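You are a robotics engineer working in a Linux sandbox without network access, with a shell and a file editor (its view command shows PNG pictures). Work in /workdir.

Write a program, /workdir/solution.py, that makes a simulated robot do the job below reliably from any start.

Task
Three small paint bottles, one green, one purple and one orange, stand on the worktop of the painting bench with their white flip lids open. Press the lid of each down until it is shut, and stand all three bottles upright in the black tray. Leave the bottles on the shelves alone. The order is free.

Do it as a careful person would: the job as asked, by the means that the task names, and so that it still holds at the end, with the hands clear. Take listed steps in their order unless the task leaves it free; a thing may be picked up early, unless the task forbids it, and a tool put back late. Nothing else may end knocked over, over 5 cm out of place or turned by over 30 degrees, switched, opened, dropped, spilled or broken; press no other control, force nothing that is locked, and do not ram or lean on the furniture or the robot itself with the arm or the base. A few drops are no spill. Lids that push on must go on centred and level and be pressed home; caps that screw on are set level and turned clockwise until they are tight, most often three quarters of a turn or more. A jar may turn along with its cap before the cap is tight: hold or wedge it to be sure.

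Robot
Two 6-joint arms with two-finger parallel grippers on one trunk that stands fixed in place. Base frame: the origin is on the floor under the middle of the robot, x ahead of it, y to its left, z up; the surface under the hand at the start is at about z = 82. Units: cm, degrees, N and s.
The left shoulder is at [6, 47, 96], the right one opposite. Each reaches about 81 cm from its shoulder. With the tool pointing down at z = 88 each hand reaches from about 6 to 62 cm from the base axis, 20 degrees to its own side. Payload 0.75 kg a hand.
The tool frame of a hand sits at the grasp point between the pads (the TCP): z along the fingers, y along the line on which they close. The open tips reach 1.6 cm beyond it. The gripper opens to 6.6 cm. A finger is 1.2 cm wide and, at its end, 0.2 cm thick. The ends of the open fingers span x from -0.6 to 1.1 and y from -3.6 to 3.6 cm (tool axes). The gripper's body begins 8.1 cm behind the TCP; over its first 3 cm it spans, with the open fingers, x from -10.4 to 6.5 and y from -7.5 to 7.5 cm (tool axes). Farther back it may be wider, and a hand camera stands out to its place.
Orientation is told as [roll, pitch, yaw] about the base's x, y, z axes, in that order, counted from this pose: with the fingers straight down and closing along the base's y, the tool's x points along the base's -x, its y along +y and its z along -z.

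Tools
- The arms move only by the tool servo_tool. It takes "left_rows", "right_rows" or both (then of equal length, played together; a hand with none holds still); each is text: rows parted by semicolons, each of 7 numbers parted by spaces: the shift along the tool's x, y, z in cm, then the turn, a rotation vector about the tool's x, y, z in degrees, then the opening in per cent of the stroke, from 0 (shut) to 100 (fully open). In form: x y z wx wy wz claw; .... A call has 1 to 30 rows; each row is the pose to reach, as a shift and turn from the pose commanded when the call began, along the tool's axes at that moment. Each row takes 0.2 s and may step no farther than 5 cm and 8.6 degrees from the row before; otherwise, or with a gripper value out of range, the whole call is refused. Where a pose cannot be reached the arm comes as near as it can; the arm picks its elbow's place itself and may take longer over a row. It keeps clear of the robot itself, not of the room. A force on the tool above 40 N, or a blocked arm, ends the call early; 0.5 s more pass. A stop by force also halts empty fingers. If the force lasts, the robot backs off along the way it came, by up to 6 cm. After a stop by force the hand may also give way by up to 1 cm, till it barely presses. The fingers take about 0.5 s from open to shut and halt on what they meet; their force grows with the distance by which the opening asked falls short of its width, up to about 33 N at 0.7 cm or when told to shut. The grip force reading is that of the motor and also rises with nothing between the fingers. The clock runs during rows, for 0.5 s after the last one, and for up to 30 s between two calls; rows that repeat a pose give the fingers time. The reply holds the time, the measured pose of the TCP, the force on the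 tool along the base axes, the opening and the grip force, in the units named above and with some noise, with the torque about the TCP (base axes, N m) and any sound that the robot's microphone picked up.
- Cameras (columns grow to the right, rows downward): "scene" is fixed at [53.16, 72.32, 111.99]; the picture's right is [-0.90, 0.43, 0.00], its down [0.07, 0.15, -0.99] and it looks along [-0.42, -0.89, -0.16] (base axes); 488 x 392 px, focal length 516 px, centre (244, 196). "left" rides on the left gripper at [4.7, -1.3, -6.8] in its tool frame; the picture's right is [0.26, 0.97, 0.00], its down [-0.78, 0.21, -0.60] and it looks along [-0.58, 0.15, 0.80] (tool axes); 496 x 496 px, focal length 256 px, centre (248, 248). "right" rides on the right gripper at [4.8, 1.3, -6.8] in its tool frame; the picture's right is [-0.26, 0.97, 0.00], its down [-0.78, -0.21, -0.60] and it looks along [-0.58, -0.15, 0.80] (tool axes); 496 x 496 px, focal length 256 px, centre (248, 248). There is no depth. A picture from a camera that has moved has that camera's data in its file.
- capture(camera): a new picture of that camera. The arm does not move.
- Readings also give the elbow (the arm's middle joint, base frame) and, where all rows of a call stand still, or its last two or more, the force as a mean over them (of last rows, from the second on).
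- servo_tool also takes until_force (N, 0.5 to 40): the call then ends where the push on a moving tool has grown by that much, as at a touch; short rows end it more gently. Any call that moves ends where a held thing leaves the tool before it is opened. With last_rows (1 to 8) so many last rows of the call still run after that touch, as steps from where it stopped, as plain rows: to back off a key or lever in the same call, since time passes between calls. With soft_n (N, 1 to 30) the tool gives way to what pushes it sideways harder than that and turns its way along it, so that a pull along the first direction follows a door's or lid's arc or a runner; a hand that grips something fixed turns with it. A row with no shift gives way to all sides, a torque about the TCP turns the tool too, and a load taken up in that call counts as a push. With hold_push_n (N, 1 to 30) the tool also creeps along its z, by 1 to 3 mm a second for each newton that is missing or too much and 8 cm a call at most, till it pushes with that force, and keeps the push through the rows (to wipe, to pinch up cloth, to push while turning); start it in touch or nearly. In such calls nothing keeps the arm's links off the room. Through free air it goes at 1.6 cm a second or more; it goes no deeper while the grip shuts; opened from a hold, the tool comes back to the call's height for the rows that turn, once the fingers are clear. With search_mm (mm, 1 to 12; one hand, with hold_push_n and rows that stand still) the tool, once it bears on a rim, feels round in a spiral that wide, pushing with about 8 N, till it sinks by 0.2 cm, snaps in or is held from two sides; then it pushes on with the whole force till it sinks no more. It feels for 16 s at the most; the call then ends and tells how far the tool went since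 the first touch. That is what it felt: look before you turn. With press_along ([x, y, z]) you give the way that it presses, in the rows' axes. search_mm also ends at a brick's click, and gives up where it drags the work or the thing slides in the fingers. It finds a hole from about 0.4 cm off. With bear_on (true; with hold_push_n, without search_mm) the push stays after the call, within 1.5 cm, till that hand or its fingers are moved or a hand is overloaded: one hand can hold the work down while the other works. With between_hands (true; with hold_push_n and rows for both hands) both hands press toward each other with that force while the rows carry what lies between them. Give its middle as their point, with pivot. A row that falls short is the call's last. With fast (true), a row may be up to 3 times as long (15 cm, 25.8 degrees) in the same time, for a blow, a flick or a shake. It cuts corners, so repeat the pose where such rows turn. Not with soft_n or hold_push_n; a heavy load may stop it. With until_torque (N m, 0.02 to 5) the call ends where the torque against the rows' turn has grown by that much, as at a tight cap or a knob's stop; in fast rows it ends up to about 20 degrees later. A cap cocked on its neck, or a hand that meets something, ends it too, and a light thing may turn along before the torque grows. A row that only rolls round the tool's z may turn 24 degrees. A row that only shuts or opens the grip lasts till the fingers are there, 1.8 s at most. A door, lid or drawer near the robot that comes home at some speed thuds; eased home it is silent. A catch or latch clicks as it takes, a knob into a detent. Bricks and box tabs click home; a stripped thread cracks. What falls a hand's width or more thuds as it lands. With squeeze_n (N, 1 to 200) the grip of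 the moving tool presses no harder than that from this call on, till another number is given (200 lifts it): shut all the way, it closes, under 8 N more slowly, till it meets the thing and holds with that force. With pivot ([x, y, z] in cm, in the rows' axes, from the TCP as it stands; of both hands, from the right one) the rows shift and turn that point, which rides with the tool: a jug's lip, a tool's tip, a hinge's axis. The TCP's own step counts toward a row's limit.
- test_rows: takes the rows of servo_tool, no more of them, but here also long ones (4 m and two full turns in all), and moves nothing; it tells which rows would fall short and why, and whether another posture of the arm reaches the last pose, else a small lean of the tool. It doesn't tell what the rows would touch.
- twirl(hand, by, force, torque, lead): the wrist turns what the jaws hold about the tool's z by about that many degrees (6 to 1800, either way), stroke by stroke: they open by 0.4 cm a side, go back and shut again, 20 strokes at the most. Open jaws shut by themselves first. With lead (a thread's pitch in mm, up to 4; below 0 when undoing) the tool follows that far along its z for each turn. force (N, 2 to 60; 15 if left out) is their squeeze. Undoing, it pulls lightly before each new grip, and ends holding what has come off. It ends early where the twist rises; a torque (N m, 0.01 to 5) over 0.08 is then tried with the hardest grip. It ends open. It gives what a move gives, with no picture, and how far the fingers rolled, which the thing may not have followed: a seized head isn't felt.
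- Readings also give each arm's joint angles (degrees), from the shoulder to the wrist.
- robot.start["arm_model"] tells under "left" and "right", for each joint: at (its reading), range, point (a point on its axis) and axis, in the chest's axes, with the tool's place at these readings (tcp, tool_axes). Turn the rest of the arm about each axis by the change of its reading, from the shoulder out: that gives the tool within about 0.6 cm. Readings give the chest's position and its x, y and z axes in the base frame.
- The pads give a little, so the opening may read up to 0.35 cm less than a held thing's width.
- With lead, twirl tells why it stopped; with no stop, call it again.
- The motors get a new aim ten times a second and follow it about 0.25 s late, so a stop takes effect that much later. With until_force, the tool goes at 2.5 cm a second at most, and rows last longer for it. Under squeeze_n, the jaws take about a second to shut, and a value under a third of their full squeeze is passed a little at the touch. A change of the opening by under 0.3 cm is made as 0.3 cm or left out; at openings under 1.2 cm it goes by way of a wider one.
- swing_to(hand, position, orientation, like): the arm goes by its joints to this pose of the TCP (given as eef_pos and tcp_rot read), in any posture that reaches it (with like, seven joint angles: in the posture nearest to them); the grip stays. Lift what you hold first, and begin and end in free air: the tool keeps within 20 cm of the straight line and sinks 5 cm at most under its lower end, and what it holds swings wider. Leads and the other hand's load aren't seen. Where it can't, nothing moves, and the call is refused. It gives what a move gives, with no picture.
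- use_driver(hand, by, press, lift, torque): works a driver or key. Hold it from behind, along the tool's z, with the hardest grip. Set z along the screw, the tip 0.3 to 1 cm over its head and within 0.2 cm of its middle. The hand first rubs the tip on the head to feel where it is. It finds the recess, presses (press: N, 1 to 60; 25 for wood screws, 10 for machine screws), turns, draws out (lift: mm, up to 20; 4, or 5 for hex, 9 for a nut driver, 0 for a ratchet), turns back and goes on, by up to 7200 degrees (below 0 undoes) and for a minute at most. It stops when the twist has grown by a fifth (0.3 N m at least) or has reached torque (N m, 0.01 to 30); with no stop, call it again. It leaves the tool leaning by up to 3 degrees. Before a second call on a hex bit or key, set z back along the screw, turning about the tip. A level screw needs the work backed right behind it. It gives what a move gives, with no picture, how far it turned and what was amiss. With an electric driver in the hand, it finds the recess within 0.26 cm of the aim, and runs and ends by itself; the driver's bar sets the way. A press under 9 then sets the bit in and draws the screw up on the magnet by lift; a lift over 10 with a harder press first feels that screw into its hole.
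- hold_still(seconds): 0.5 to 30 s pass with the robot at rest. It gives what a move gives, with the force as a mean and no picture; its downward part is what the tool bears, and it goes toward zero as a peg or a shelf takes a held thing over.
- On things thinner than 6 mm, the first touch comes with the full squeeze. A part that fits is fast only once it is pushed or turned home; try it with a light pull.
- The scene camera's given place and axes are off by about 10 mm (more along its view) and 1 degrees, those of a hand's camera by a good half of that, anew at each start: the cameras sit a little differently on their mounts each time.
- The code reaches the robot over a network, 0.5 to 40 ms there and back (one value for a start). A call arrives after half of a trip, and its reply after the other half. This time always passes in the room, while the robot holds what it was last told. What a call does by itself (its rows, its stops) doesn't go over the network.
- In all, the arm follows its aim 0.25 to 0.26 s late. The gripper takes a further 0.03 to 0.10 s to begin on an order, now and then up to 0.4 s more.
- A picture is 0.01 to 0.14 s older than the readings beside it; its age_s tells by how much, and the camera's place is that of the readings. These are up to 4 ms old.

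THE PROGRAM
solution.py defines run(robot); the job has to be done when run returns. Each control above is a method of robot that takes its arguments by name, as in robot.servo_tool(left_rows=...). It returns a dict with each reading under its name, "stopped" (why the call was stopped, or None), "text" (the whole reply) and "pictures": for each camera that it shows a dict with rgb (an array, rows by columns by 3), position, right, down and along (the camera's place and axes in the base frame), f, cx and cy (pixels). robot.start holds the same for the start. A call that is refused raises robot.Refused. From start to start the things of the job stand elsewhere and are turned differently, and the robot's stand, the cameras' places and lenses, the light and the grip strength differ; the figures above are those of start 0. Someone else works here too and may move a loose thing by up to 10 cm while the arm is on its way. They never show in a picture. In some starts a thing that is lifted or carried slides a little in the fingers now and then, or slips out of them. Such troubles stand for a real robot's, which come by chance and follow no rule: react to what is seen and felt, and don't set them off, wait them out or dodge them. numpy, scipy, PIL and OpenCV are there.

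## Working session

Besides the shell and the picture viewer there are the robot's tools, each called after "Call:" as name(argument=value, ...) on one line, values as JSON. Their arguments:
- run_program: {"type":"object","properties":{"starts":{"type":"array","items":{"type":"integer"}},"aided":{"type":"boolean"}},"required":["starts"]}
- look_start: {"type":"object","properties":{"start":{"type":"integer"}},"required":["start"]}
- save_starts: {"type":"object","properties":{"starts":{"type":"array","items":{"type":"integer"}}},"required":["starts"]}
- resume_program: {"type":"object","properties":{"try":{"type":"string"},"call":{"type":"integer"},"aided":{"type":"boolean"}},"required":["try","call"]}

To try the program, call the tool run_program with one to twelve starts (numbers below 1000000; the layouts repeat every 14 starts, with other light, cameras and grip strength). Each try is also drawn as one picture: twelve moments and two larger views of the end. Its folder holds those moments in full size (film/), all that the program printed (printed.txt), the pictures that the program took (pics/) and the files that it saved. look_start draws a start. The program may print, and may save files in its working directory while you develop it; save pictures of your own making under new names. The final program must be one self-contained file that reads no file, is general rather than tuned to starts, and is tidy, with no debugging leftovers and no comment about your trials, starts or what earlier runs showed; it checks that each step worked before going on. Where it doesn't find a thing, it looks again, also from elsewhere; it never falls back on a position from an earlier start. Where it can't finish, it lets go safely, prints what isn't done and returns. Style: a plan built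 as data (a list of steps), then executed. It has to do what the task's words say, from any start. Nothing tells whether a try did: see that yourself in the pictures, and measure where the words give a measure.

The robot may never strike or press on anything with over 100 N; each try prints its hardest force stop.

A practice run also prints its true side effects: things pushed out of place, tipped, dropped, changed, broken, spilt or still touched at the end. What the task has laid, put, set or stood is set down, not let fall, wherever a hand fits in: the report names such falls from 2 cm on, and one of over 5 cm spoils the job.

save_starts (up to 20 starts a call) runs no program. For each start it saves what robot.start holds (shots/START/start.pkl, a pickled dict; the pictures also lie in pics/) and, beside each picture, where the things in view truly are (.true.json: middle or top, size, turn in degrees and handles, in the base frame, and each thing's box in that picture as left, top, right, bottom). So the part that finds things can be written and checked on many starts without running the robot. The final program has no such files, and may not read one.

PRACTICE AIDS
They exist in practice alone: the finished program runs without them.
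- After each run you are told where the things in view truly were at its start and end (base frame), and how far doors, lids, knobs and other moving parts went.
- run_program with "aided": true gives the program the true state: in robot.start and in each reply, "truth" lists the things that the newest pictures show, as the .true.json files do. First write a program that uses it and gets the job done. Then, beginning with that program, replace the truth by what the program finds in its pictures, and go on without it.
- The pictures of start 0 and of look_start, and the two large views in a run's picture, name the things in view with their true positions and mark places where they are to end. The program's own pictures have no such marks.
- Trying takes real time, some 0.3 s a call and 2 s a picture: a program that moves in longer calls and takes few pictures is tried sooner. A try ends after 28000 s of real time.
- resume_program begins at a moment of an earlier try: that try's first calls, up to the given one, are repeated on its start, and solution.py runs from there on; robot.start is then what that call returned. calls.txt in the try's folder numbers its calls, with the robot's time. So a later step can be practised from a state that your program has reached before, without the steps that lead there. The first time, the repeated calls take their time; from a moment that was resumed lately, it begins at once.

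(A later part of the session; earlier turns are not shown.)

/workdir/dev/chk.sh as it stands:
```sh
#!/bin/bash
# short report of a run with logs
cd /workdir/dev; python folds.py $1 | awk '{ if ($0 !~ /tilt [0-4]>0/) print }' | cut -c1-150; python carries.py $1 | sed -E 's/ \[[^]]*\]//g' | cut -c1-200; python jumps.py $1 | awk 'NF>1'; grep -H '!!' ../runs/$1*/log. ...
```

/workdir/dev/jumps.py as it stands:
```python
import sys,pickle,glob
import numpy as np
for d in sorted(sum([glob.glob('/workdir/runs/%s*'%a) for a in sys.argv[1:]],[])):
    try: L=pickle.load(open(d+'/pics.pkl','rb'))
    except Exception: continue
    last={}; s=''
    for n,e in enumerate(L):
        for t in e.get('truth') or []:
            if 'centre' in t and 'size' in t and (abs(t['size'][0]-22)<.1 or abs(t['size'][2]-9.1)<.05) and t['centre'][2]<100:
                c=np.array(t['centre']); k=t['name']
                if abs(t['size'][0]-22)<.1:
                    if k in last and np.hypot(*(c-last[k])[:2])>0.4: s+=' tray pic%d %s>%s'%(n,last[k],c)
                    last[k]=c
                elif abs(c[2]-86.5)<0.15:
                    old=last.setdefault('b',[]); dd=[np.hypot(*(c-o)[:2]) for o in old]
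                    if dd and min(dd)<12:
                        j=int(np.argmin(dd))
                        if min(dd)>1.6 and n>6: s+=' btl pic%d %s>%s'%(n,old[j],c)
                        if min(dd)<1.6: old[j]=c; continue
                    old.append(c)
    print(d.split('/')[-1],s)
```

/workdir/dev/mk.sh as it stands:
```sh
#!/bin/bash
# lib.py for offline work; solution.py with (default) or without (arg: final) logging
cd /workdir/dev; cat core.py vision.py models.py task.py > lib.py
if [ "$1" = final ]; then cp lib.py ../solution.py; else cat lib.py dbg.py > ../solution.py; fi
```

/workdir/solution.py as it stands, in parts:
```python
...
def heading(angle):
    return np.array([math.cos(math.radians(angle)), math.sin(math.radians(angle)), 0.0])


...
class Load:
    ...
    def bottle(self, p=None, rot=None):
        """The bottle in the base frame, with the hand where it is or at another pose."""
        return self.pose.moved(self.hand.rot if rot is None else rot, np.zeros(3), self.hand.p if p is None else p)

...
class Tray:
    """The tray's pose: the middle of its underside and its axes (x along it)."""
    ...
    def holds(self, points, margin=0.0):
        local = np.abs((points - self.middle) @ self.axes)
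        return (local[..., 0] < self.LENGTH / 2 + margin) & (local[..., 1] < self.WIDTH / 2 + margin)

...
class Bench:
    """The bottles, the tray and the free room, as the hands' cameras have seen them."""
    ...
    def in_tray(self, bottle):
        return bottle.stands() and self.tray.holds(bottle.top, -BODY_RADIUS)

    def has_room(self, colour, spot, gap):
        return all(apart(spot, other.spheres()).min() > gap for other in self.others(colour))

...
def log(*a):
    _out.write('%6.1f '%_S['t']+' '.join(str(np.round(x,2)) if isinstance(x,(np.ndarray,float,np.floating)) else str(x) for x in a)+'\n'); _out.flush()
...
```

```bash
cd /workdir/dev; ./chk.sh 015; cat ../runs/015*/printed.txt
```

```text
start113 gre  (left ([0 5 0] 28.4)
start113 gre  (left ([0 5 0] 27.0)
start115 gre  (left ([ 0 15 15] 28.6) stray [-0.7  0.5 -0.7] lid 100.1>82.4>81.5 tilt 11>0 up 0.2 shift 1.6 fz -1
start115 gre  (left ([ 0 10 15] 30.0) stray [-0.7  0.5 -0.9] lid 81.4>55.9>55.3 tilt 5>0 up 0.2 shift 0.4 fz 2
start125 gre  (left ([ 0 -15 0] 27.6) stray [-0.5 -0.1 -0.2] lid 100.7>77.6>77.7 tilt 5>0 up 0.1 shift 0.7 fz 1
015_start112 l gre yaw-15 lean35 | z4.5 d1.9 t0 m0.95 | z3.5 d1.9 t1 m0.96 | z4.0 d1.8 t1 m0.94 |
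015_start112 r pur yaw23 lean10 | z4.4 d1.5 t0 m0.96 | z4.3 d1.4 t0 m0.95 | z4.3 d1.5 t1 m0.96 |
015_start112 l ora yaw-36 lean15 | z4.5 d1.4 t0 m0.97 | z4.2 d1.4 t0 m0.97 | z4.3 d1.4 t1 m0.97 | z4.5 d1.5 t2 m0.98 |
015_start113 r pur yaw50 lean10 | z4.5 d1.5 t0 m0.96 | z4.2 d1.5 t1 m0.96 |
015_start113 l ora yaw-22 lean10 | z4.3 d1.4 t0 m0.98 | z4.2 d1.4 t0 m0.98 | z4.4 d1.3 t1 m0.98 | z4.4 d1.4 t1 m0.98 |
015_start113 l gre yaw-16 lean10 | z4.5 d1.5 t0 m0.97 | z4.6 d1.5 t1 m0.97 | z3.8 d1.5 t0 m0.96 | z4.3 d1.5 t1 m0.97 |
015_start114 l ora yaw-48 lean25 | z4.5 d1.0 t0 m0.96 | z4.6 d1.0 t0 m0.97 | z4.8 d0.9 t1 m0.98 |
015_start114 l gre yaw-29 lean10 | z4.5 d1.0 t1 m0.97 | z4.7 d1.0 t2 m0.96 | z5.0 d0.8 t2 m0.96 |
015_start114 r pur yaw8 lean10 | z2.2 d3.5 t2 m0.89 | z4.4 d3.5 t2 m0.88 | z3.8 d3.5 t2 m0.89 | z4.3 d3.6 t2 m0.88 |
015_start115 r gre yaw55 lean35 | z1.9 d3.6 t1 m0.87 | z4.0 d3.5 t1 m0.84 | z4.0 d3.2 t2 m0.81 |
015_start115 r pur yaw17 lean10 | z4.5 d1.3 t0 m0.98 | z4.2 d1.4 t1 m0.97 | z4.4 d1.4 t1 m0.95 |
015_start115 l ora yaw-46 lean25 | z4.5 d1.2 t1 m0.95 | z4.8 d1.0 t1 m0.95 | z4.9 d1.0 t1 m0.95 | z5.3 d0.8 t2 m0.96 |
015_start117 r pur yaw45 lean10 | z4.3 d1.2 t0 m0.94 | z4.4 d1.3 t1 m0.91 |
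015_start117 l ora yaw-16 lean20 | z4.7 d1.1 t0 m0.96 | z4.1 d1.2 t1 m0.95 | z4.7 d1.1 t1 m0.96 |
015_start117 l gre yaw-16 lean10 | z4.5 d1.0 t0 m0.98 | z4.5 d1.0 t0 m0.81 | z4.5 d1.0 t0 m0.82 | z4.5 d1.0 t0 m0.79 |
015_start119 r pur yaw40 lean10 | z4.5 d0.9 t0 m0.96 | z4.3 d1.0 t1 m0.95 | z4.6 d1.0 t2 m0.94 |
015_start119 l ora yaw-27 lean10 | z4.4 d1.4 t0 m0.97 | z4.4 d1.4 t1 m0.98 | z4.4 d1.5 t1 m0.98 |
015_start119 l gre yaw-28 lean10 | z4.5 d1.2 t0 m0.97 | z4.2 d1.3 t0 m0.97 | z4.3 d1.3 t1 m0.98 |
015_start125 r pur yaw46 lean10 | z4.4 d1.4 t0 m0.96 | z4.3 d1.5 t1 m0.97 |
015_start125 l gre yaw-36 lean10 | z4.7 d1.3 t1 m0.97 | z4.5 d1.3 t1 m0.97 | z4.3 d1.2 t0 m0.96 | z4.7 d1.2 t2 m0.96 |
015_start125 l ora yaw-36 lean10 | z4.4 d1.2 t0 m0.98 | z4.6 d1.1 t1 m0.97 | z4.7 d1.0 t2 m0.96 | z5.1 d0.9 t3 m0.98 |
015_start117  btl pic54 [45.5 22.4 86.6]>[42.2 22.4 86.6]
```

View /workdir/runs/015_start115/film.png

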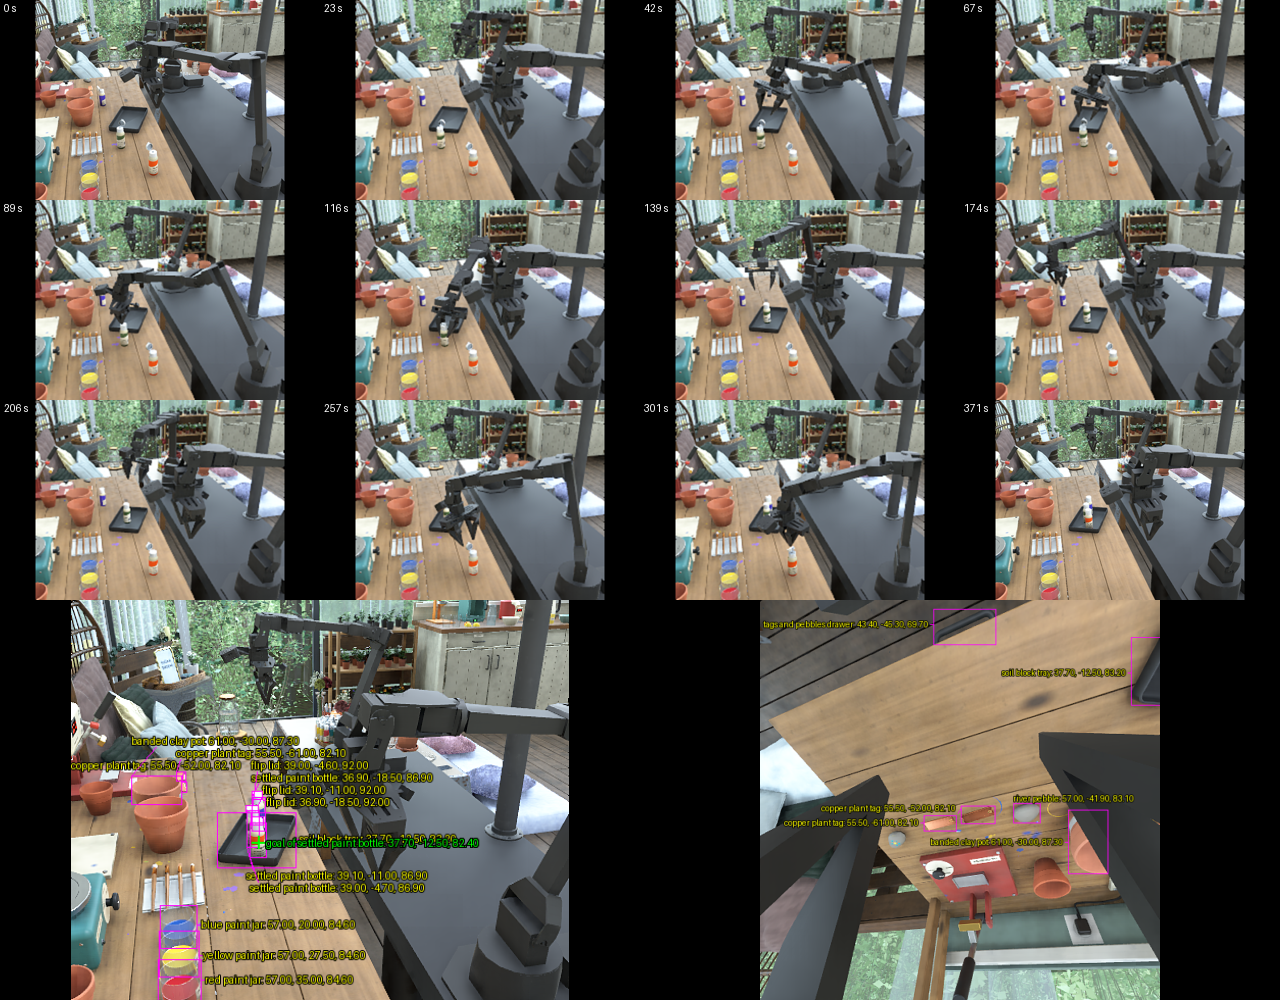

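```bash
cd /workdir/runs/015_start117; grep -n 'pic5[0-9]' log.txt | head -3; grep -v find_ log.txt | awk '$1>245 && $1<335' | cut -c1-210 | head -90
```

```text
247: 310.0    track  pic50 green 3.0 -> <green [47.2 34.7 90.9] h98 lid-0 tilt0> 0.0s
249: 311.6    track  pic51 green 1.5 -> <green [47.5 34.7 90.9] h98 lid-0 tilt0> 0.0s
253: 317.4    load pic53 slip [-0.15  0.05  1.25] match 0.98 <green [47.5 35.  95.2] h99 lid-0 tilt1>
 247.3       . l [46.97 34.31 98.61] [-0.1, -12.8, 100.5] w 4.81 f [-13.4, 5.8, -5.3]  lid 100.0 btl [46.8, 34.3, 86.5] tilt 0 h 101.0 
 247.3    track  pic42 green 3.0 -> <green [46.5 35.1 91.2] h102 lid98 tilt0> 1.0s
 250.6       . l [45.84 38.64 98.89] [-0.5, 14.8, 101.9] w 4.81 f [16.2, -1.7, 3.4]  lid 100.0 btl [46.8, 34.3, 86.5] tilt 0 h 101.0 
 250.6    track  pic43 green 3.0 -> <green [46.4 34.5 90.9] h100 lid100 tilt0> 0.8s
 253.2       . l [45.86 37.22 94.79] [0.1, 14.9, 100.5] w 4.81 f [1.9, 0.9, 7.4]  lid 100.0 btl [46.8, 34.3, 86.5] tilt 0 h 101.0 
 254.2       . l [45.87 37.29 95.07] [0.3, 15.0, 100.1] w 4.81 f [-9.4, 0.0, -5.7]  lid 100.0 btl [46.8, 34.3, 86.5] tilt 0 h 101.0 
 254.2    track  pic44 green 1.5 -> <green [46.5 34.5 90.9] h100 lid100 tilt0> 0.0s
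 255.6       . l [46.02 36.82 93.03] [0.3, 14.9, 99.9] w 4.81 f [3.0, 1.0, 6.2]  lid 100.0 btl [46.8, 34.3, 86.5] tilt 0 h 101.0 
 256.5       . l [46.05 36.62 92.96] [0.2, 15.1, 100.2] w 4.81 f [7.2, 0.0, 1.8]  lid 100.0 btl [46.8, 34.3, 86.5] tilt 0 h 101.0 
 259.1       . l [46.02 36.59 92.95] [0.2, 14.9, 100.4] w 2.44 f [2.0, 0.2, -0.7]  lid 100.0 btl [46.7, 34.3, 86.6] tilt 1 h 101.0 
 261.6       . l [46.48 36.06 93.39] [-0.3, -12.7, 100.1] w 2.44 f [-13.1, 7.3, 2.8]  lid 73.4 btl [46.8, 34.3, 86.6] tilt 1 h 100.0 
 262.6       . l [46.48 36.01 93.38] [-0.2, -12.7, 99.8] w 2.44 f [-7.1, 3.6, -6.1]  lid 73.6 btl [46.8, 34.2, 86.6] tilt 1 h 100.0 
 264.5       . l [46.51 36.01 93.39] [-0.3, -12.7, 99.7] w 4.85 f [-2.5, 1.3, -0.8]  lid 73.7 btl [46.8, 34.3, 86.5] tilt 0 h 100.0 
 266.3       . l [46.65 34.82 98.4 ] [-0.4, -12.6, 99.5] w 4.85 f [-1.6, 1.2, -8.0]  lid 73.7 btl [46.8, 34.3, 86.5] tilt 0 h 100.0 
 266.3 >> fold  <green [46.5 34.5 90.9] h100 lid73 tilt0>
 266.3    fold  <green [46.5 34.5 90.9] h100 lid73 tilt0> -> (left ([ 0 15  0] 30.7)) 0.0s
 267.6       . l [46.78 33.37 98.06] [0.0, -15.7, 100.1] w 4.85 f [-16.0, 8.3, -4.8]  lid 73.7 btl [46.8, 34.3, 86.5] tilt 0 h 100.0 
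 267.6    track  pic45 green 3.0 -> <green [46.6 35.  91.3] h100 lid76 tilt0> 1.1s
 270.9    track  pic46 green 3.0 -> <green [46.4 34.5 90.9] h99 lid74 tilt0> 1.0s
 273.7       . l [46.   36.5  94.96] [0.6, 14.8, 99.1] w 4.85 f [3.1, 1.1, 5.8]  lid 73.7 btl [46.8, 34.3, 86.5] tilt 0 h 100.0 
 274.6       . l [46.05 36.56 95.17] [-0.2, 15.0, 98.9] w 4.85 f [10.0, -1.7, -3.1]  lid 73.7 btl [46.8, 34.3, 86.5] tilt 0 h 100.0 
 274.6    track  pic47 green 1.5 -> <green [46.6 34.5 90.9] h99 lid73 tilt0> 0.0s
 276.1       . l [46.28 35.98 93.08] [-0.2, 15.0, 99.1] w 4.85 f [3.4, 0.8, 6.0]  lid 73.7 btl [46.8, 34.3, 86.5] tilt 0 h 100.0 
 277.0       . l [46.26 36.16 93.1 ] [0.4, 15.0, 99.5] w 4.85 f [-14.3, 0.8, -2.5]  lid 73.7 btl [46.8, 34.3, 86.5] tilt 0 h 100.0 
 278.0       . l [46.34 36.14 93.32] [-0.1, 15.0, 99.2] w 4.85 f [3.9, 0.5, -5.4]  lid 73.7 btl [46.8, 34.3, 86.5] tilt 0 h 100.0 
 280.3       . l [46.49 36.13 93.59] [-1.0, 15.0, 98.8] w 2.44 f [3.0, 0.6, -0.7]  lid 74.6 btl [46.8, 34.3, 86.6] tilt 1 h 100.0 
 282.8       . l [46.98 35.42 93.73] [-1.5, -15.5, 98.9] w 2.44 f [-14.0, 6.6, 2.3]  lid 42.2 btl [47.1, 34.5, 86.5] tilt 0 h 100.0 
 283.8       . l [46.98 35.43 93.72] [-1.5, -15.6, 98.8] w 2.44 f [2.5, -1.2, -0.4]  lid 42.1 btl [47.1, 34.5, 86.6] tilt 0 h 100.0 
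 285.3       . l [47.05 35.41 93.68] [-1.7, -15.4, 98.8] w 4.85 f [6.6, -2.9, -2.2]  lid 42.2 btl [47.1, 34.5, 86.5] tilt 0 h 100.0 
 287.1       . l [47.19 34.11 98.83] [-2.1, -15.2, 98.8] w 4.85 f [-1.2, 1.2, -9.0]  lid 42.2 btl [47.1, 34.5, 86.5] tilt 0 h 100.0 
 287.1 >> press  <green [46.6 34.5 90.9] h99 lid42 tilt0>
 287.1    press  <green [46.6 34.5 90.9] h99 lid42 tilt0> -> (left R(yaw13 lean0)) 0.0s
 291.7       . l [46.48 35.17 98.69] [-0.1, -0.2, 12.9] w 6.59 f [10.6, -4.2, -1.4]  lid 42.2 btl [47.1, 34.5, 86.5] tilt 0 h 100.0 
 291.7    track  pic48 green 3.0 -> <green [47.1 34.9 91. ] h98 lid43 tilt0> 1.0s
 294.7       . l [46.96 35.46 96.86] [0.1, 0.3, 12.9] w 1.07 f [2.1, -2.2, 5.1]  lid 42.2 btl [47.1, 34.5, 86.5] tilt 0 h 100.0 
 296.1       . l [46.97 35.47 95.5 ] [0.2, 0.0, 13.0] w 0.0 f [3.4, 0.3, 6.2]  lid 42.2 btl [47.1, 34.5, 86.5] tilt 0 h 100.0 
 297.0       . l [46.93 35.47 95.28] [0.1, -0.1, 13.0] w 0.0 f [3.3, -1.9, 5.9]  lid 42.2 btl [47.1, 34.5, 86.5] tilt 0 h 100.0 
 299.9       . l [47.21 34.25 93.59] [-0.4, -0.3, 12.9] w 0.0 f [6.8, -1.1, 15.4]  lid -0.0 btl [47.1, 34.4, 86.6] tilt 1 h 100.0 heard: click 
 301.5       . l [47.18 34.19 96.88] [-0.6, -0.6, 13.0] w 0.0 f [-0.3, 1.1, -9.0]  lid -0.0 btl [47.1, 34.5, 86.5] tilt 0 h 100.0 
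 301.5 >> put_in_tray  green
 301.5 >> inspect_tray  green
 305.2    record_tray  pic49 <tray [35.9 -4.1 81.4] 57 s0.00> -> None 0.0s
 305.2    track  pic49 orange 2.5 -> <orange [41.5  0.2 91.8] h13 lid1 tilt0> 0.0s
 305.2    track  pic49 purple 2.5 -> <purple [33.9 -9.4 91.7] h31 lid0 tilt0> 0.0s
 305.2 >> carry  <green [47.1 34.9 91. ] h98 lid0 tilt0> 
 305.2    carry  <green [47.1 34.9 91. ] h98 lid0 tilt0>  -> (left R(yaw-16 lean10)) 0.1s
 305.2 >> pick  left <green [47.1 34.9 91. ] h98 lid0 tilt0> R(yaw-16 lean10)
 310.0       . l [45.74 35.35 95.46] [0.0, -9.9, -16.4] w 5.11 f [2.7, -1.3, 7.1]  lid -0.0 btl [47.1, 34.5, 86.5] tilt 0 h 100.0 
 310.0    track  pic50 green 3.0 -> <green [47.2 34.7 90.9] h98 lid-0 tilt0> 0.0s
 311.6       . l [46.49 34.81 91.73] [-0.1, -9.9, -16.3] w 5.11 f [2.5, -0.1, 6.3]  lid -0.0 btl [47.1, 34.5, 86.5] tilt 0 h 100.0 
 311.6    track  pic51 green 1.5 -> <green [47.5 34.7 90.9] h98 lid-0 tilt0> 0.0s
 313.5       . l [47.51 34.86 87.73] [0.0, -9.9, -16.4] w 5.11 f [2.6, -1.8, 6.6]  lid -0.0 btl [47.1, 34.5, 86.5] tilt 0 h 100.0 
 315.6       . l [47.44 34.95 87.52] [0.1, -9.9, -16.5] w 3.11 f [-2.9, 1.5, 3.2]  lid -0.0 btl [47.1, 34.8, 86.5] tilt 0 h 99.0 
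 317.4       . l [47.36 35.   92.  ] [0.1, -10.2, -16.3] w 3.11 f [-0.9, 1.2, -10.0]  lid -0.0 btl [47.1, 34.8, 91.0] tilt 0 h 100.0 
 317.4    load pic53 slip [-0.15  0.05  1.25] match 0.98 <green [47.5 35.  95.2] h99 lid-0 tilt1>
 321.1       . l [42.65 22.67 92.25] [0.4, -10.4, -31.2] w 2.63 f [-9.5, 9.1, 0.4]  lid 2.5 btl [42.2, 22.4, 86.6] tilt 0 h 69.0 
 321.1    load pic54 slip [-3.56  0.85 -0.62] match 0.81 <green [42.  23.1 92. ] h84 lid-0 tilt1>
 324.5       . l [38.41  9.39 95.51] [-0.1, -10.7, -46.1] w 2.63 f [-10.3, 13.8, -4.5]  lid 0.2 btl [37.7, 8.8, 89.9] tilt 3 h 53.0 
 324.5    load pic55 slip [-4.97  0.2   1.25] match 0.82 <green [38.3  9.5 93.9] h69 lid-0 tilt0>
 327.7       . l [33.85 -2.73 96.95] [-0.1, -11.2, -60.9] w 2.55 f [-13.0, 22.8, -6.8]  lid 0.3 btl [33.1, -3.5, 91.4] tilt 4 h 33.0 
 327.7    load pic56 slip [-4.77  0.35 -0.62] match 0.79 <green [33.7 -2.5 95.5] h54 lid-0 tilt2>
 327.7    track  pic56 orange 2.5 -> <orange [42.3 -0.1 91.2] h13 lid1 tilt0> 0.0s
 327.7    track  pic56 purple 2.5 -> None 0.0s
 327.7    record_tray  pic56 <tray [36.2 -4.3 81.6] 57 s0.00> -> None 0.0s
 327.7    clear_in_tray  pic56 [33.6 -2.6 82.4] -> True 0.1s
 327.7 >> set_down  [33.6 -2.6 82.4]
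 329.9       . l [33.87 -2.81 94.06] [0.2, -9.4, -61.0] w 2.55 f [0.8, 0.2, 3.7]  lid 0.3 btl [33.0, -3.4, 88.4] tilt 4 h 33.0 
 331.9       . l [33.83 -3.04 92.58] [0.2, -9.9, -61.0] w 2.55 f [11.6, -18.3, 13.2]  lid -0.0 btl [33.0, -3.6, 87.0] tilt 4 h 33.0 
 333.2       . l [33.9  -3.15 92.54] [0.2, -10.7, -60.7] w 2.55 f [10.0, -17.5, 14.9]  lid -0.0 btl [33.0, -3.7, 87.0] tilt 4 h 33.0 
 334.1       . l [33.91 -3.18 92.56] [0.2, -10.8, -60.7] w 2.55 f [5.9, -11.5, 0.5]  lid -0.0 btl [33.0, -3.7, 87.0] tilt 4 h 33.0 
```

```bash
cd /workdir/dev; cat > inj.py <<'E'

# ---- practice only: shift what is believed, as if a thing had been moved
_rng=None; _left={}
def _vec(lo=3,hi=10): return heading(_rng.uniform(0,360))*_rng.uniform(lo,hi)
def _inject(name):
    f=getattr(Job,name)
    @_ft.wraps(f)
    def g(self,bottle,*a):
        _left[name]-=1
        if _left[name]==0:
            for _ in range(50):
                v=_vec(); p=bottle.top+v
                if 27<p[0]<50 and abs(p[1])<44 and not self.bench.tray.holds(p,5) and self.bench.has_room(bottle.colour,p,8):
                    bottle.top=p; log('!! INJECT before',name,bottle.colour,v); break
        return f(self,bottle,*a)
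    setattr(Job,name,g)
for _n in ('fold','press','carry'): _inject(_n)
_it=Bench.inspect_tray
def _it2(self,colour):
    _it(self,colour); _left['tray']-=1
    if _left['tray']==0:
        for _ in range(50):
            v=_vec(); t=Tray(self.tray.middle+v,self.tray.axes)
            if 29<t.middle[0]<42 and not any(t.holds(b.top,5) for b in self.bottles.values() if not self.in_tray(b)):
                for b in self.bottles.values():
                    if self.in_tray(b): b.top=b.top+v
                self.tray=t; log('!! INJECT tray',v); break
Bench.inspect_tray=_it2
_run2=run
def run(robot):
    global _rng
    _rng=np.random.default_rng(int(robot.start['pictures']['scene']['rgb'].sum()))
    _left.update(fold=_rng.integers(1,7),press=_rng.integers(1,4),carry=_rng.integers(1,4),tray=1)
    _run2(robot)
E
./mk.sh; cat inj.py >> ../solution.py; cat jumps.py
```

```text
import sys,pickle,glob
import numpy as np
for d in sorted(sum([glob.glob('/workdir/runs/%s*'%a) for a in sys.argv[1:]],[])):
    try: L=pickle.load(open(d+'/pics.pkl','rb'))
    except Exception: continue
    last={}; s=''
    for n,e in enumerate(L):
        for t in e.get('truth') or []:
            if 'centre' in t and 'size' in t and (abs(t['size'][0]-22)<.1 or abs(t['size'][2]-9.1)<.05) and t['centre'][2]<100:
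                c=np.array(t['centre']); k=t['name']
                if abs(t['size'][0]-22)<.1:
                    if k in last and np.hypot(*(c-last[k])[:2])>0.4: s+=' tray pic%d %s>%s'%(n,last[k],c)
                    last[k]=c
                elif abs(c[2]-86.5)<0.15:
                    old=last.setdefault('b',[]); dd=[np.hypot(*(c-o)[:2]) for o in old]
                    if dd and min(dd)<12:
                        j=int(np.argmin(dd))
                        if min(dd)>1.6 and n>6: s+=' btl pic%d %s>%s'%(n,old[j],c)
                        if min(dd)<1.6: old[j]=c; continue
                    old.append(c)
    print(d.split('/')[-1],s)
```

Call:
run_program(starts=[126,128,130,132,134], aided=true)

```text
start 126: the program ran to its end; ended at 467 s after 270 calls; force stops 0; side effects: none; picture: runs/016_start126/film.png
truly, at the start (base frame, cm): flip lid middle [39.6, 12.5, 92.4], turned to 100.0 degrees (shut 0.0, open 150.0); settled paint bottle middle [38.3, 13.9, 86.5], turned -138.0 degrees; block tray top [37.9, -8.9, 82.4], turned -90.0 degrees; flip lid middle [36.9, -31.5, 92.4], turned to 100.0 degrees (shut 0.0, open 150.0); settled paint bottle middle [36.9, -33.4, 86.5], turned 1.0 degrees; flip lid middle [34.3, 27.5, 92.4], turned to 100.0 degrees (shut 0.0, open 150.0); settled paint bottle middle [32.4, 27.7, 86.5], turned -96.0 degrees; soil block tray middle [37.9, -8.9, 83.2], turned -90.0 degrees; wide paint brush middle [53.8, 3.7, 83.1], turned 0.0 degrees; medium clay pot middle [59.5, -16.0, 87.3], turned 148.0 degrees; wide paint brush middle [56.5, 3.5, 83.1], turned 0.0 degrees; blue paint jar middle [57.0, 20.0, 84.6], turned -90.0 degrees; ceramic brush rest middle [58.0, 4.5, 82.3], turned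 -90.0 degrees; wide paint brush middle [59.2, 3.3, 83.1], turned 0.0 degrees; yellow paint jar middle [57.0, 27.5, 84.6], turned -90.0 degrees; markers drawer middle [43.4, 10.0, 69.7], slid to 0.0 (shut 0.0, open 33.0)
truly, at the end (base frame, cm): flip lid middle [34.8, -1.4, 92.0], turned to -0.0 degrees (shut 0.0, open 150.0); settled paint bottle middle [34.9, -1.4, 86.9], turned -120.0 degrees; block tray top [37.9, -8.9, 82.4], turned -90.0 degrees; flip lid middle [38.3, -15.4, 92.0], turned to -0.0 degrees (shut 0.0, open 150.0); settled paint bottle middle [38.3, -15.4, 86.9], turned 25.0 degrees; flip lid middle [41.4, -6.9, 92.0], turned to -0.0 degrees (shut 0.0, open 150.0); settled paint bottle middle [41.5, -6.9, 86.9], turned -86.0 degrees; river pebble middle [57.0, -41.9, 83.1], turned 104.0 degrees; copper plant tag middle [55.5, -52.0, 82.1], turned -84.0 degrees; red paint jar middle [57.0, 35.0, 84.6], turned -90.0 degrees; copper plant tag middle [55.5, -61.0, 82.1], turned -88.0 degrees; yellow paint jar middle [57.0, 27.5, 84.6], turned -90.0 degrees; banded clay pot middle [61.0, -30.0, 87.3], turned -91.0 degrees; tags and pebbles drawer middle [43.4, -45.3, 69.7], slid to 0.0 (shut 0.0, open 33.0); blue paint jar middle [57.0, 20.0, 84.6], turned -90.0 degrees
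truly, parts that move: flip lid turns from 0 (shut) to 150 (open) degrees: 100 at the start, 100 to 100 on the way, 100 at the end; flip lid turns from 0 (shut) to 150 (open) degrees: 100 at the start, 100 to 100 on the way, 100 at the end; flip lid turns from 0 (shut) to 150 (open) degrees: 100 at the start, 100 to 100 on the way, 100 at the end; markers drawer slides from 0 (shut) to 330 (open) mm: 0 at the start, 0 to 0 on the way, 0 at the end; tags and pebbles drawer slides from 0 (shut) to 330 (open) mm: 0 at the start, 0 to 0 on the way, 0 at the end; flip lid turns from 0 (shut) to 150 (open) degrees: 100 at the start, 71.4 to 100 on the way, 71.4 at the end; flip lid turns from 0 (shut) to 150 (open) degrees: 71.6 at the start, 71.6 to 71.6 on the way, 71.6 at the end; flip lid turns from 0 (shut) to 150 (open) degrees: 71.6 at the start, 71.6 to 71.6 on the way, 71.6 at the end
shut_lid: the green bottle is not where it was
put_in_tray: the spot in the tray is not free
put_in_tray: the orange bottle is not where it was

start 128: the program ran to its end; ended at 430 s after 273 calls; force stops 0; side effects: none; picture: runs/016_start128/film.png
truly, at the start (base frame, cm): flip lid middle [44.5, 26.8, 92.4], turned to 100.0 degrees (shut 0.0, open 150.0); settled paint bottle middle [44.3, 24.9, 86.5], turned -7.0 degrees; block tray top [37.7, -4.1, 82.4], turned 96.0 degrees; flip lid middle [45.1, -39.8, 92.4], turned to 100.0 degrees (shut 0.0, open 150.0); settled paint bottle middle [43.8, -41.2, 86.5], turned -41.0 degrees; flip lid middle [35.9, 14.6, 92.4], turned to 100.0 degrees (shut 0.0, open 150.0); settled paint bottle middle [35.7, 12.7, 86.5], turned -6.0 degrees; soil block tray middle [37.7, -4.1, 83.2], turned 96.0 degrees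; medium clay pot middle [59.5, -16.0, 87.3], turned 148.0 degrees; wide paint brush middle [53.8, 3.7, 83.1], turned 0.0 degrees; banded clay pot middle [61.0, -30.0, 87.3], turned -91.0 degrees; wide paint brush middle [56.5, 3.5, 83.1], turned 0.0 degrees; blue paint jar middle [57.0, 20.0, 84.6], turned -90.0 degrees; dryer switch middle [71.7, -19.2, 112.1], turned to -0.0 degrees (shut 0.0, open 44.0); ceramic brush rest middle [58.0, 4.5, 82.3], turned -90.0 degrees; wide paint brush middle [59.2, 3.3, 83.1], turned 0.0 degrees
truly, at the end (base frame, cm): flip lid middle [34.5, -9.4, 92.0], turned to -0.0 degrees (shut 0.0, open 150.0); settled paint bottle middle [34.6, -9.4, 86.9], turned -46.0 degrees; block tray top [37.7, -4.1, 82.4], turned 96.0 degrees; flip lid middle [41.6, -4.0, 92.0], turned to -0.0 degrees (shut 0.0, open 150.0); settled paint bottle middle [41.6, -4.0, 86.9], turned 57.0 degrees; flip lid middle [38.2, 3.3, 92.0], turned to -0.0 degrees (shut 0.0, open 150.0); settled paint bottle middle [38.2, 3.4, 86.9], turned -16.0 degrees; river pebble middle [57.0, -41.9, 83.1], turned 104.0 degrees; copper plant tag middle [55.5, -52.0, 82.1], turned -84.0 degrees; red paint jar middle [57.0, 35.0, 84.6], turned -90.0 degrees; copper plant tag middle [55.5, -61.0, 82.1], turned -88.0 degrees; banded clay pot middle [61.0, -30.0, 87.3], turned -91.0 degrees; yellow paint jar middle [57.0, 27.5, 84.6], turned -90.0 degrees; tags and pebbles drawer middle [43.4, -45.3, 69.7], slid to 0.0 (shut 0.0, open 33.0); blue paint jar middle [57.0, 20.0, 84.6], turned -90.0 degrees
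truly, parts that move: flip lid turns from 0 (shut) to 150 (open) degrees: 100 at the start, 99.9 to 100 on the way, 99.9 at the end; flip lid turns from 0 (shut) to 150 (open) degrees: 100 at the start, 100 to 100 on the way, 100 at the end; flip lid turns from 0 (shut) to 150 (open) degrees: 100 at the start, 100 to 100 on the way, 100 at the end; dryer switch turns from 0 (shut) to 44 (open) degrees: -0 at the start, -0 to -0 on the way, -0 at the end; tags and pebbles drawer slides from 0 (shut) to 330 (open) mm: 0 at the start, 0 to 0 on the way, 0 at the end; markers drawer slides from 0 (shut) to 330 (open) mm: 0 at the start, 0 to 0 on the way, 0 at the end; flip lid turns from 0 (shut) to 150 (open) degrees: 100.6 at the start, 100.6 to 100.6 on the way, 100.6 at the end; flip lid turns from 0 (shut) to 150 (open) degrees: 82.6 at the start, 82.6 to 82.6 on the way, 82.6 at the end
shut_lid: the orange bottle is not where it was
shut_lid: the orange bottle is not where it was

start 130: the program ran to its end; ended at 438 s after 258 calls; force stops 0; side effects: none; picture: runs/016_start130/film.png
truly, at the start (base frame, cm): flip lid middle [42.8, 7.9, 92.4], turned to 100.0 degrees (shut 0.0, open 150.0); settled paint bottle middle [43.3, 6.0, 86.5], turned 16.0 degrees; block tray top [35.8, -14.9, 82.4], turned -117.0 degrees; flip lid middle [50.1, -41.9, 92.4], turned to 100.0 degrees (shut 0.0, open 150.0); settled paint bottle middle [49.9, -40.0, 86.5], turned -173.0 degrees; flip lid middle [37.4, 15.4, 92.4], turned to 100.0 degrees (shut 0.0, open 150.0); settled paint bottle middle [36.9, 13.5, 86.5], turned -14.0 degrees; soil block tray middle [35.8, -14.9, 83.2], turned -117.0 degrees; blue paint jar middle [57.0, 15.0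, 84.6], turned -90.0 degrees; wide paint brush middle [53.8, -1.3, 83.1], turned 0.0 degrees; yellow paint jar middle [57.0, 22.5, 84.6], turned -90.0 degrees; wide paint brush middle [56.5, -1.5, 83.1], turned 0.0 degrees; ceramic brush rest middle [58.0, -0.5, 82.3], turned -90.0 degrees; wide paint brush middle [59.2, -1.7, 83.1], turned 0.0 degrees; medium clay pot middle [59.5, -21.0, 87.3], turned 148.0 degrees; red paint jar middle [57.0, 30.0, 84.6], turned -90.0 degrees
truly, at the end (base frame, cm): flip lid middle [39.0, -12.8, 92.0], turned to -0.0 degrees (shut 0.0, open 150.0); settled paint bottle middle [39.1, -12.8, 86.9], turned -70.0 degrees; block tray top [35.8, -14.9, 82.4], turned -117.0 degrees; flip lid middle [34.2, -21.1, 92.0], turned to -0.0 degrees (shut 0.0, open 150.0); settled paint bottle middle [34.2, -21.1, 86.9], turned -140.0 degrees; flip lid middle [35.9, -6.9, 92.0], turned to -0.0 degrees (shut 0.0, open 150.0); settled paint bottle middle [35.9, -6.9, 86.9], turned -27.0 degrees; river pebble middle [57.0, -46.9, 83.1], turned 104.0 degrees; copper plant tag middle [55.5, -57.0, 82.1], turned -84.0 degrees; banded clay pot middle [61.0, -35.0, 87.3], turned -91.0 degrees; soil block tray middle [35.8, -14.9, 83.2], turned -117.0 degrees; tags and pebbles drawer middle [43.4, -50.3, 69.7], slid to 0.0 (shut 0.0, open 33.0); copper plant tag middle [55.5, -66.0, 82.1], turned -88.0 degrees; medium clay pot middle [59.5, -21.0, 87.3], turned 148.0 degrees
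truly, parts that move: flip lid turns from 0 (shut) to 150 (open) degrees: 100 at the start, 100 to 100 on the way, 100 at the end; flip lid turns from 0 (shut) to 150 (open) degrees: 100 at the start, 100 to 100 on the way, 100 at the end; flip lid turns from 0 (shut) to 150 (open) degrees: 100 at the start, 100 to 100 on the way, 100 at the end; tags and pebbles drawer slides from 0 (shut) to 330 (open) mm: 0 at the start, 0 to 0 on the way, 0 at the end; brushes drawer slides from 0 (shut) to 330 (open) mm: 0 at the start, 0 to 0 on the way, 0 at the end; dryer switch turns from 0 (shut) to 44 (open) degrees: -0 at the start, -0 to -0 on the way, -0 at the end; banding wheel speed dial turns from 0 (shut) to 140 (open) degrees: 0 at the start, 0 to 0 on the way, 0 at the end; markers drawer slides from 0 (shut) to 330 (open) mm: 0 at the start, 0 to 0 on the way, 0 at the end
put_in_tray: the green bottle is not where it was
shut_lid: the orange bottle is not where it was

start 132: the program ran to its end; ended at 384 s after 221 calls; force stops 0; side effects: none; picture: runs/016_start132/film.png
truly, at the start (base frame, cm): flip lid middle [36.4, 24.4, 92.4], turned to 100.0 degrees (shut 0.0, open 150.0); settled paint bottle middle [36.4, 26.3, 86.5], turned 179.0 degrees; block tray top [37.5, -12.1, 82.4], turned 85.0 degrees; flip lid middle [45.4, -40.1, 92.4], turned to 100.0 degrees (shut 0.0, open 150.0); settled paint bottle middle [47.3, -39.8, 86.5], turned 100.0 degrees; flip lid middle [31.1, 5.3, 92.4], turned to 100.0 degrees (shut 0.0, open 150.0); settled paint bottle middle [29.4, 4.5, 86.5], turned -64.0 degrees; soil block tray middle [37.5, -12.1, 83.2], turned 85.0 degrees; wide paint brush middle [53.8, 3.7, 83.1], turned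 0.0 degrees; wide paint brush middle [56.5, 3.5, 83.1], turned 0.0 degrees; blue paint jar middle [57.0, 20.0, 84.6], turned -90.0 degrees; ceramic brush rest middle [58.0, 4.5, 82.3], turned -90.0 degrees; medium clay pot middle [59.5, -16.0, 87.3], turned 148.0 degrees; wide paint brush middle [59.2, 3.3, 83.1], turned 0.0 degrees; wide paint brush middle [61.9, 3.1, 83.1], turned 0.0 degrees; yellow paint jar middle [57.0, 27.5, 84.6], turned -90.0 degrees
truly, at the end (base frame, cm): flip lid middle [37.4, -6.2, 92.0], turned to -0.0 degrees (shut 0.0, open 150.0); settled paint bottle middle [37.4, -6.2, 86.9], turned 141.0 degrees; flip lid middle [39.4, -19.0, 92.0], turned to -0.0 degrees (shut 0.0, open 150.0); settled paint bottle middle [39.4, -19.1, 86.9], turned 172.0 degrees; flip lid middle [34.4, -12.7, 92.0], turned to -0.0 degrees (shut 0.0, open 150.0); settled paint bottle middle [34.4, -12.7, 86.9], turned -81.0 degrees; river pebble middle [57.0, -41.9, 83.1], turned 104.0 degrees; copper plant tag middle [55.5, -52.0, 82.1], turned -84.0 degrees; red paint jar middle [57.0, 35.0, 84.6], turned -90.0 degrees; copper plant tag middle [55.5, -61.0, 82.1], turned -88.0 degrees; yellow paint jar middle [57.0, 27.5, 84.6], turned -90.0 degrees; banded clay pot middle [61.0, -30.0, 87.3], turned -91.0 degrees; tags and pebbles drawer middle [43.4, -45.3, 69.7], slid to 0.0 (shut 0.0, open 33.0); soil block tray middle [37.5, -12.1, 83.2], turned 85.0 degrees; blue paint jar middle [57.0, 20.0, 84.6], turned -90.0 degrees
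truly, parts that move: flip lid turns from 0 (shut) to 150 (open) degrees: 100 at the start, 100 to 100 on the way, 100 at the end; flip lid turns from 0 (shut) to 150 (open) degrees: 100 at the start, 100 to 100 on the way, 100 at the end; flip lid turns from 0 (shut) to 150 (open) degrees: 100 at the start, 71.4 to 100 on the way, 71.4 at the end; tags and pebbles drawer slides from 0 (shut) to 330 (open) mm: 0 at the start, 0 to 0 on the way, 0 at the end; dryer switch turns from 0 (shut) to 44 (open) degrees: -0 at the start, -0 to -0 on the way, -0 at the end; markers drawer slides from 0 (shut) to 330 (open) mm: 0 at the start, 0 to 0 on the way, 0 at the end; flip lid turns from 0 (shut) to 150 (open) degrees: 100 at the start, 100 to 100 on the way, 100 at the end; flip lid turns from 0 (shut) to 150 (open) degrees: 42.9 at the start, 42.9 to 42.9 on the way, 42.9 at the end
shut_lid: the orange bottle is not where it was
shut_lid: the green bottle is not where it was
put_in_tray: the green bottle is not where it was

start 134: the program ran to its end; ended at 879 s after 524 calls; force stops 0; side effects: none; picture: runs/016_start134/film.png
truly, at the start (base frame, cm): flip lid middle [41.4, 17.3, 92.4], turned to 100.0 degrees (shut 0.0, open 150.0); settled paint bottle middle [40.8, 15.5, 86.5], turned -18.0 degrees; block tray top [35.4, -3.0, 82.4], turned 137.0 degrees; flip lid middle [43.0, -23.1, 92.4], turned to 100.0 degrees (shut 0.0, open 150.0); settled paint bottle middle [44.3, -24.5, 86.5], turned 43.0 degrees; flip lid middle [34.7, 29.6, 92.4], turned to 100.0 degrees (shut 0.0, open 150.0); settled paint bottle middle [36.2, 28.4, 86.5], turned 50.0 degrees; yellow paint jar middle [57.0, 27.5, 84.6], turned -90.0 degrees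; blue paint jar middle [57.0, 20.0, 84.6], turned -90.0 degrees; red paint jar middle [57.0, 35.0, 84.6], turned -90.0 degrees; soil block tray middle [35.4, -3.0, 83.2], turned 137.0 degrees; wide paint brush middle [53.8, 3.7, 83.1], turned 0.0 degrees; wide paint brush middle [56.5, 3.5, 83.1], turned 0.0 degrees; ceramic brush rest middle [58.0, 4.5, 82.3], turned -90.0 degrees; banding wheel speed dial middle [68.5, 11.5, 86.3], turned to 0.0 degrees (shut 0.0, open 140.0); wide paint brush middle [59.2, 3.3, 83.1], turned 0.0 degrees
truly, at the end (base frame, cm): settled paint bottle middle [33.9, -0.6, 86.9], turned -35.0 degrees; flip lid middle [49.2, -26.1, 91.6], turned to 0.0 degrees (shut 0.0, open 150.0); settled paint bottle middle [49.2, -26.1, 86.5], turned 173.0 degrees; flip lid middle [40.2, -4.7, 92.0], turned to -0.0 degrees (shut 0.0, open 150.0); settled paint bottle middle [40.2, -4.7, 86.9], turned 13.0 degrees; copper plant tag middle [55.5, -52.0, 82.1], turned -84.0 degrees; river pebble middle [57.0, -41.9, 83.1], turned 104.0 degrees; red paint jar middle [57.0, 35.0, 84.6], turned -90.0 degrees; copper plant tag middle [55.5, -61.0, 82.1], turned -88.0 degrees; banded clay pot middle [61.0, -30.0, 87.3], turned -91.0 degrees; yellow paint jar middle [57.0, 27.5, 84.6], turned -90.0 degrees; tags and pebbles drawer middle [43.4, -45.3, 69.7], slid to 0.0 (shut 0.0, open 33.0)
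truly, parts that move: flip lid turns from 0 (shut) to 150 (open) degrees: 100 at the start, 100 to 100 on the way, 100 at the end; flip lid turns from 0 (shut) to 150 (open) degrees: 100 at the start, 100 to 100.6 on the way, 100.6 at the end; flip lid turns from 0 (shut) to 150 (open) degrees: 100 at the start, 100 to 100 on the way, 100 at the end; banding wheel speed dial turns from 0 (shut) to 140 (open) degrees: 0 at the start, 0 to 0 on the way, 0 at the end; tags and pebbles drawer slides from 0 (shut) to 330 (open) mm: 0 at the start, 0 to 0 on the way, 0 at the end; markers drawer slides from 0 (shut) to 330 (open) mm: 0 at the start, 0 to 0 on the way, 0 at the end; flip lid turns from 0 (shut) to 150 (open) degrees: 100.4 at the start, 100.4 to 100.4 on the way, 100.4 at the end; flip lid turns from 0 (shut) to 150 (open) degrees: 71.3 at the start, 71.3 to 71.5 on the way, 71.5 at the end
shut_lid: the green bottle is not where it was
shut_lid: the purple bottle is not where it was
put_in_tray: the spot in the tray is not free
put_in_tray: the orange bottle is not where it was
put_in_tray: no spot for the purple bottle can be reached
put_in_tray: no spot for the purple bottle can be reached
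put_in_tray: no spot for the purple bottle can be reached
put_in_tray: no spot for the purple bottle can be reached
put_in_tray: no spot for the purple bottle can be reached
put_in_tray: no spot for the purple bottle can be reached
put_in_tray: no spot for the purple bottle can be reached
put_in_tray: the purple bottle has slid down to its cap
Not done: the purple bottle does not stand in the tray.
```

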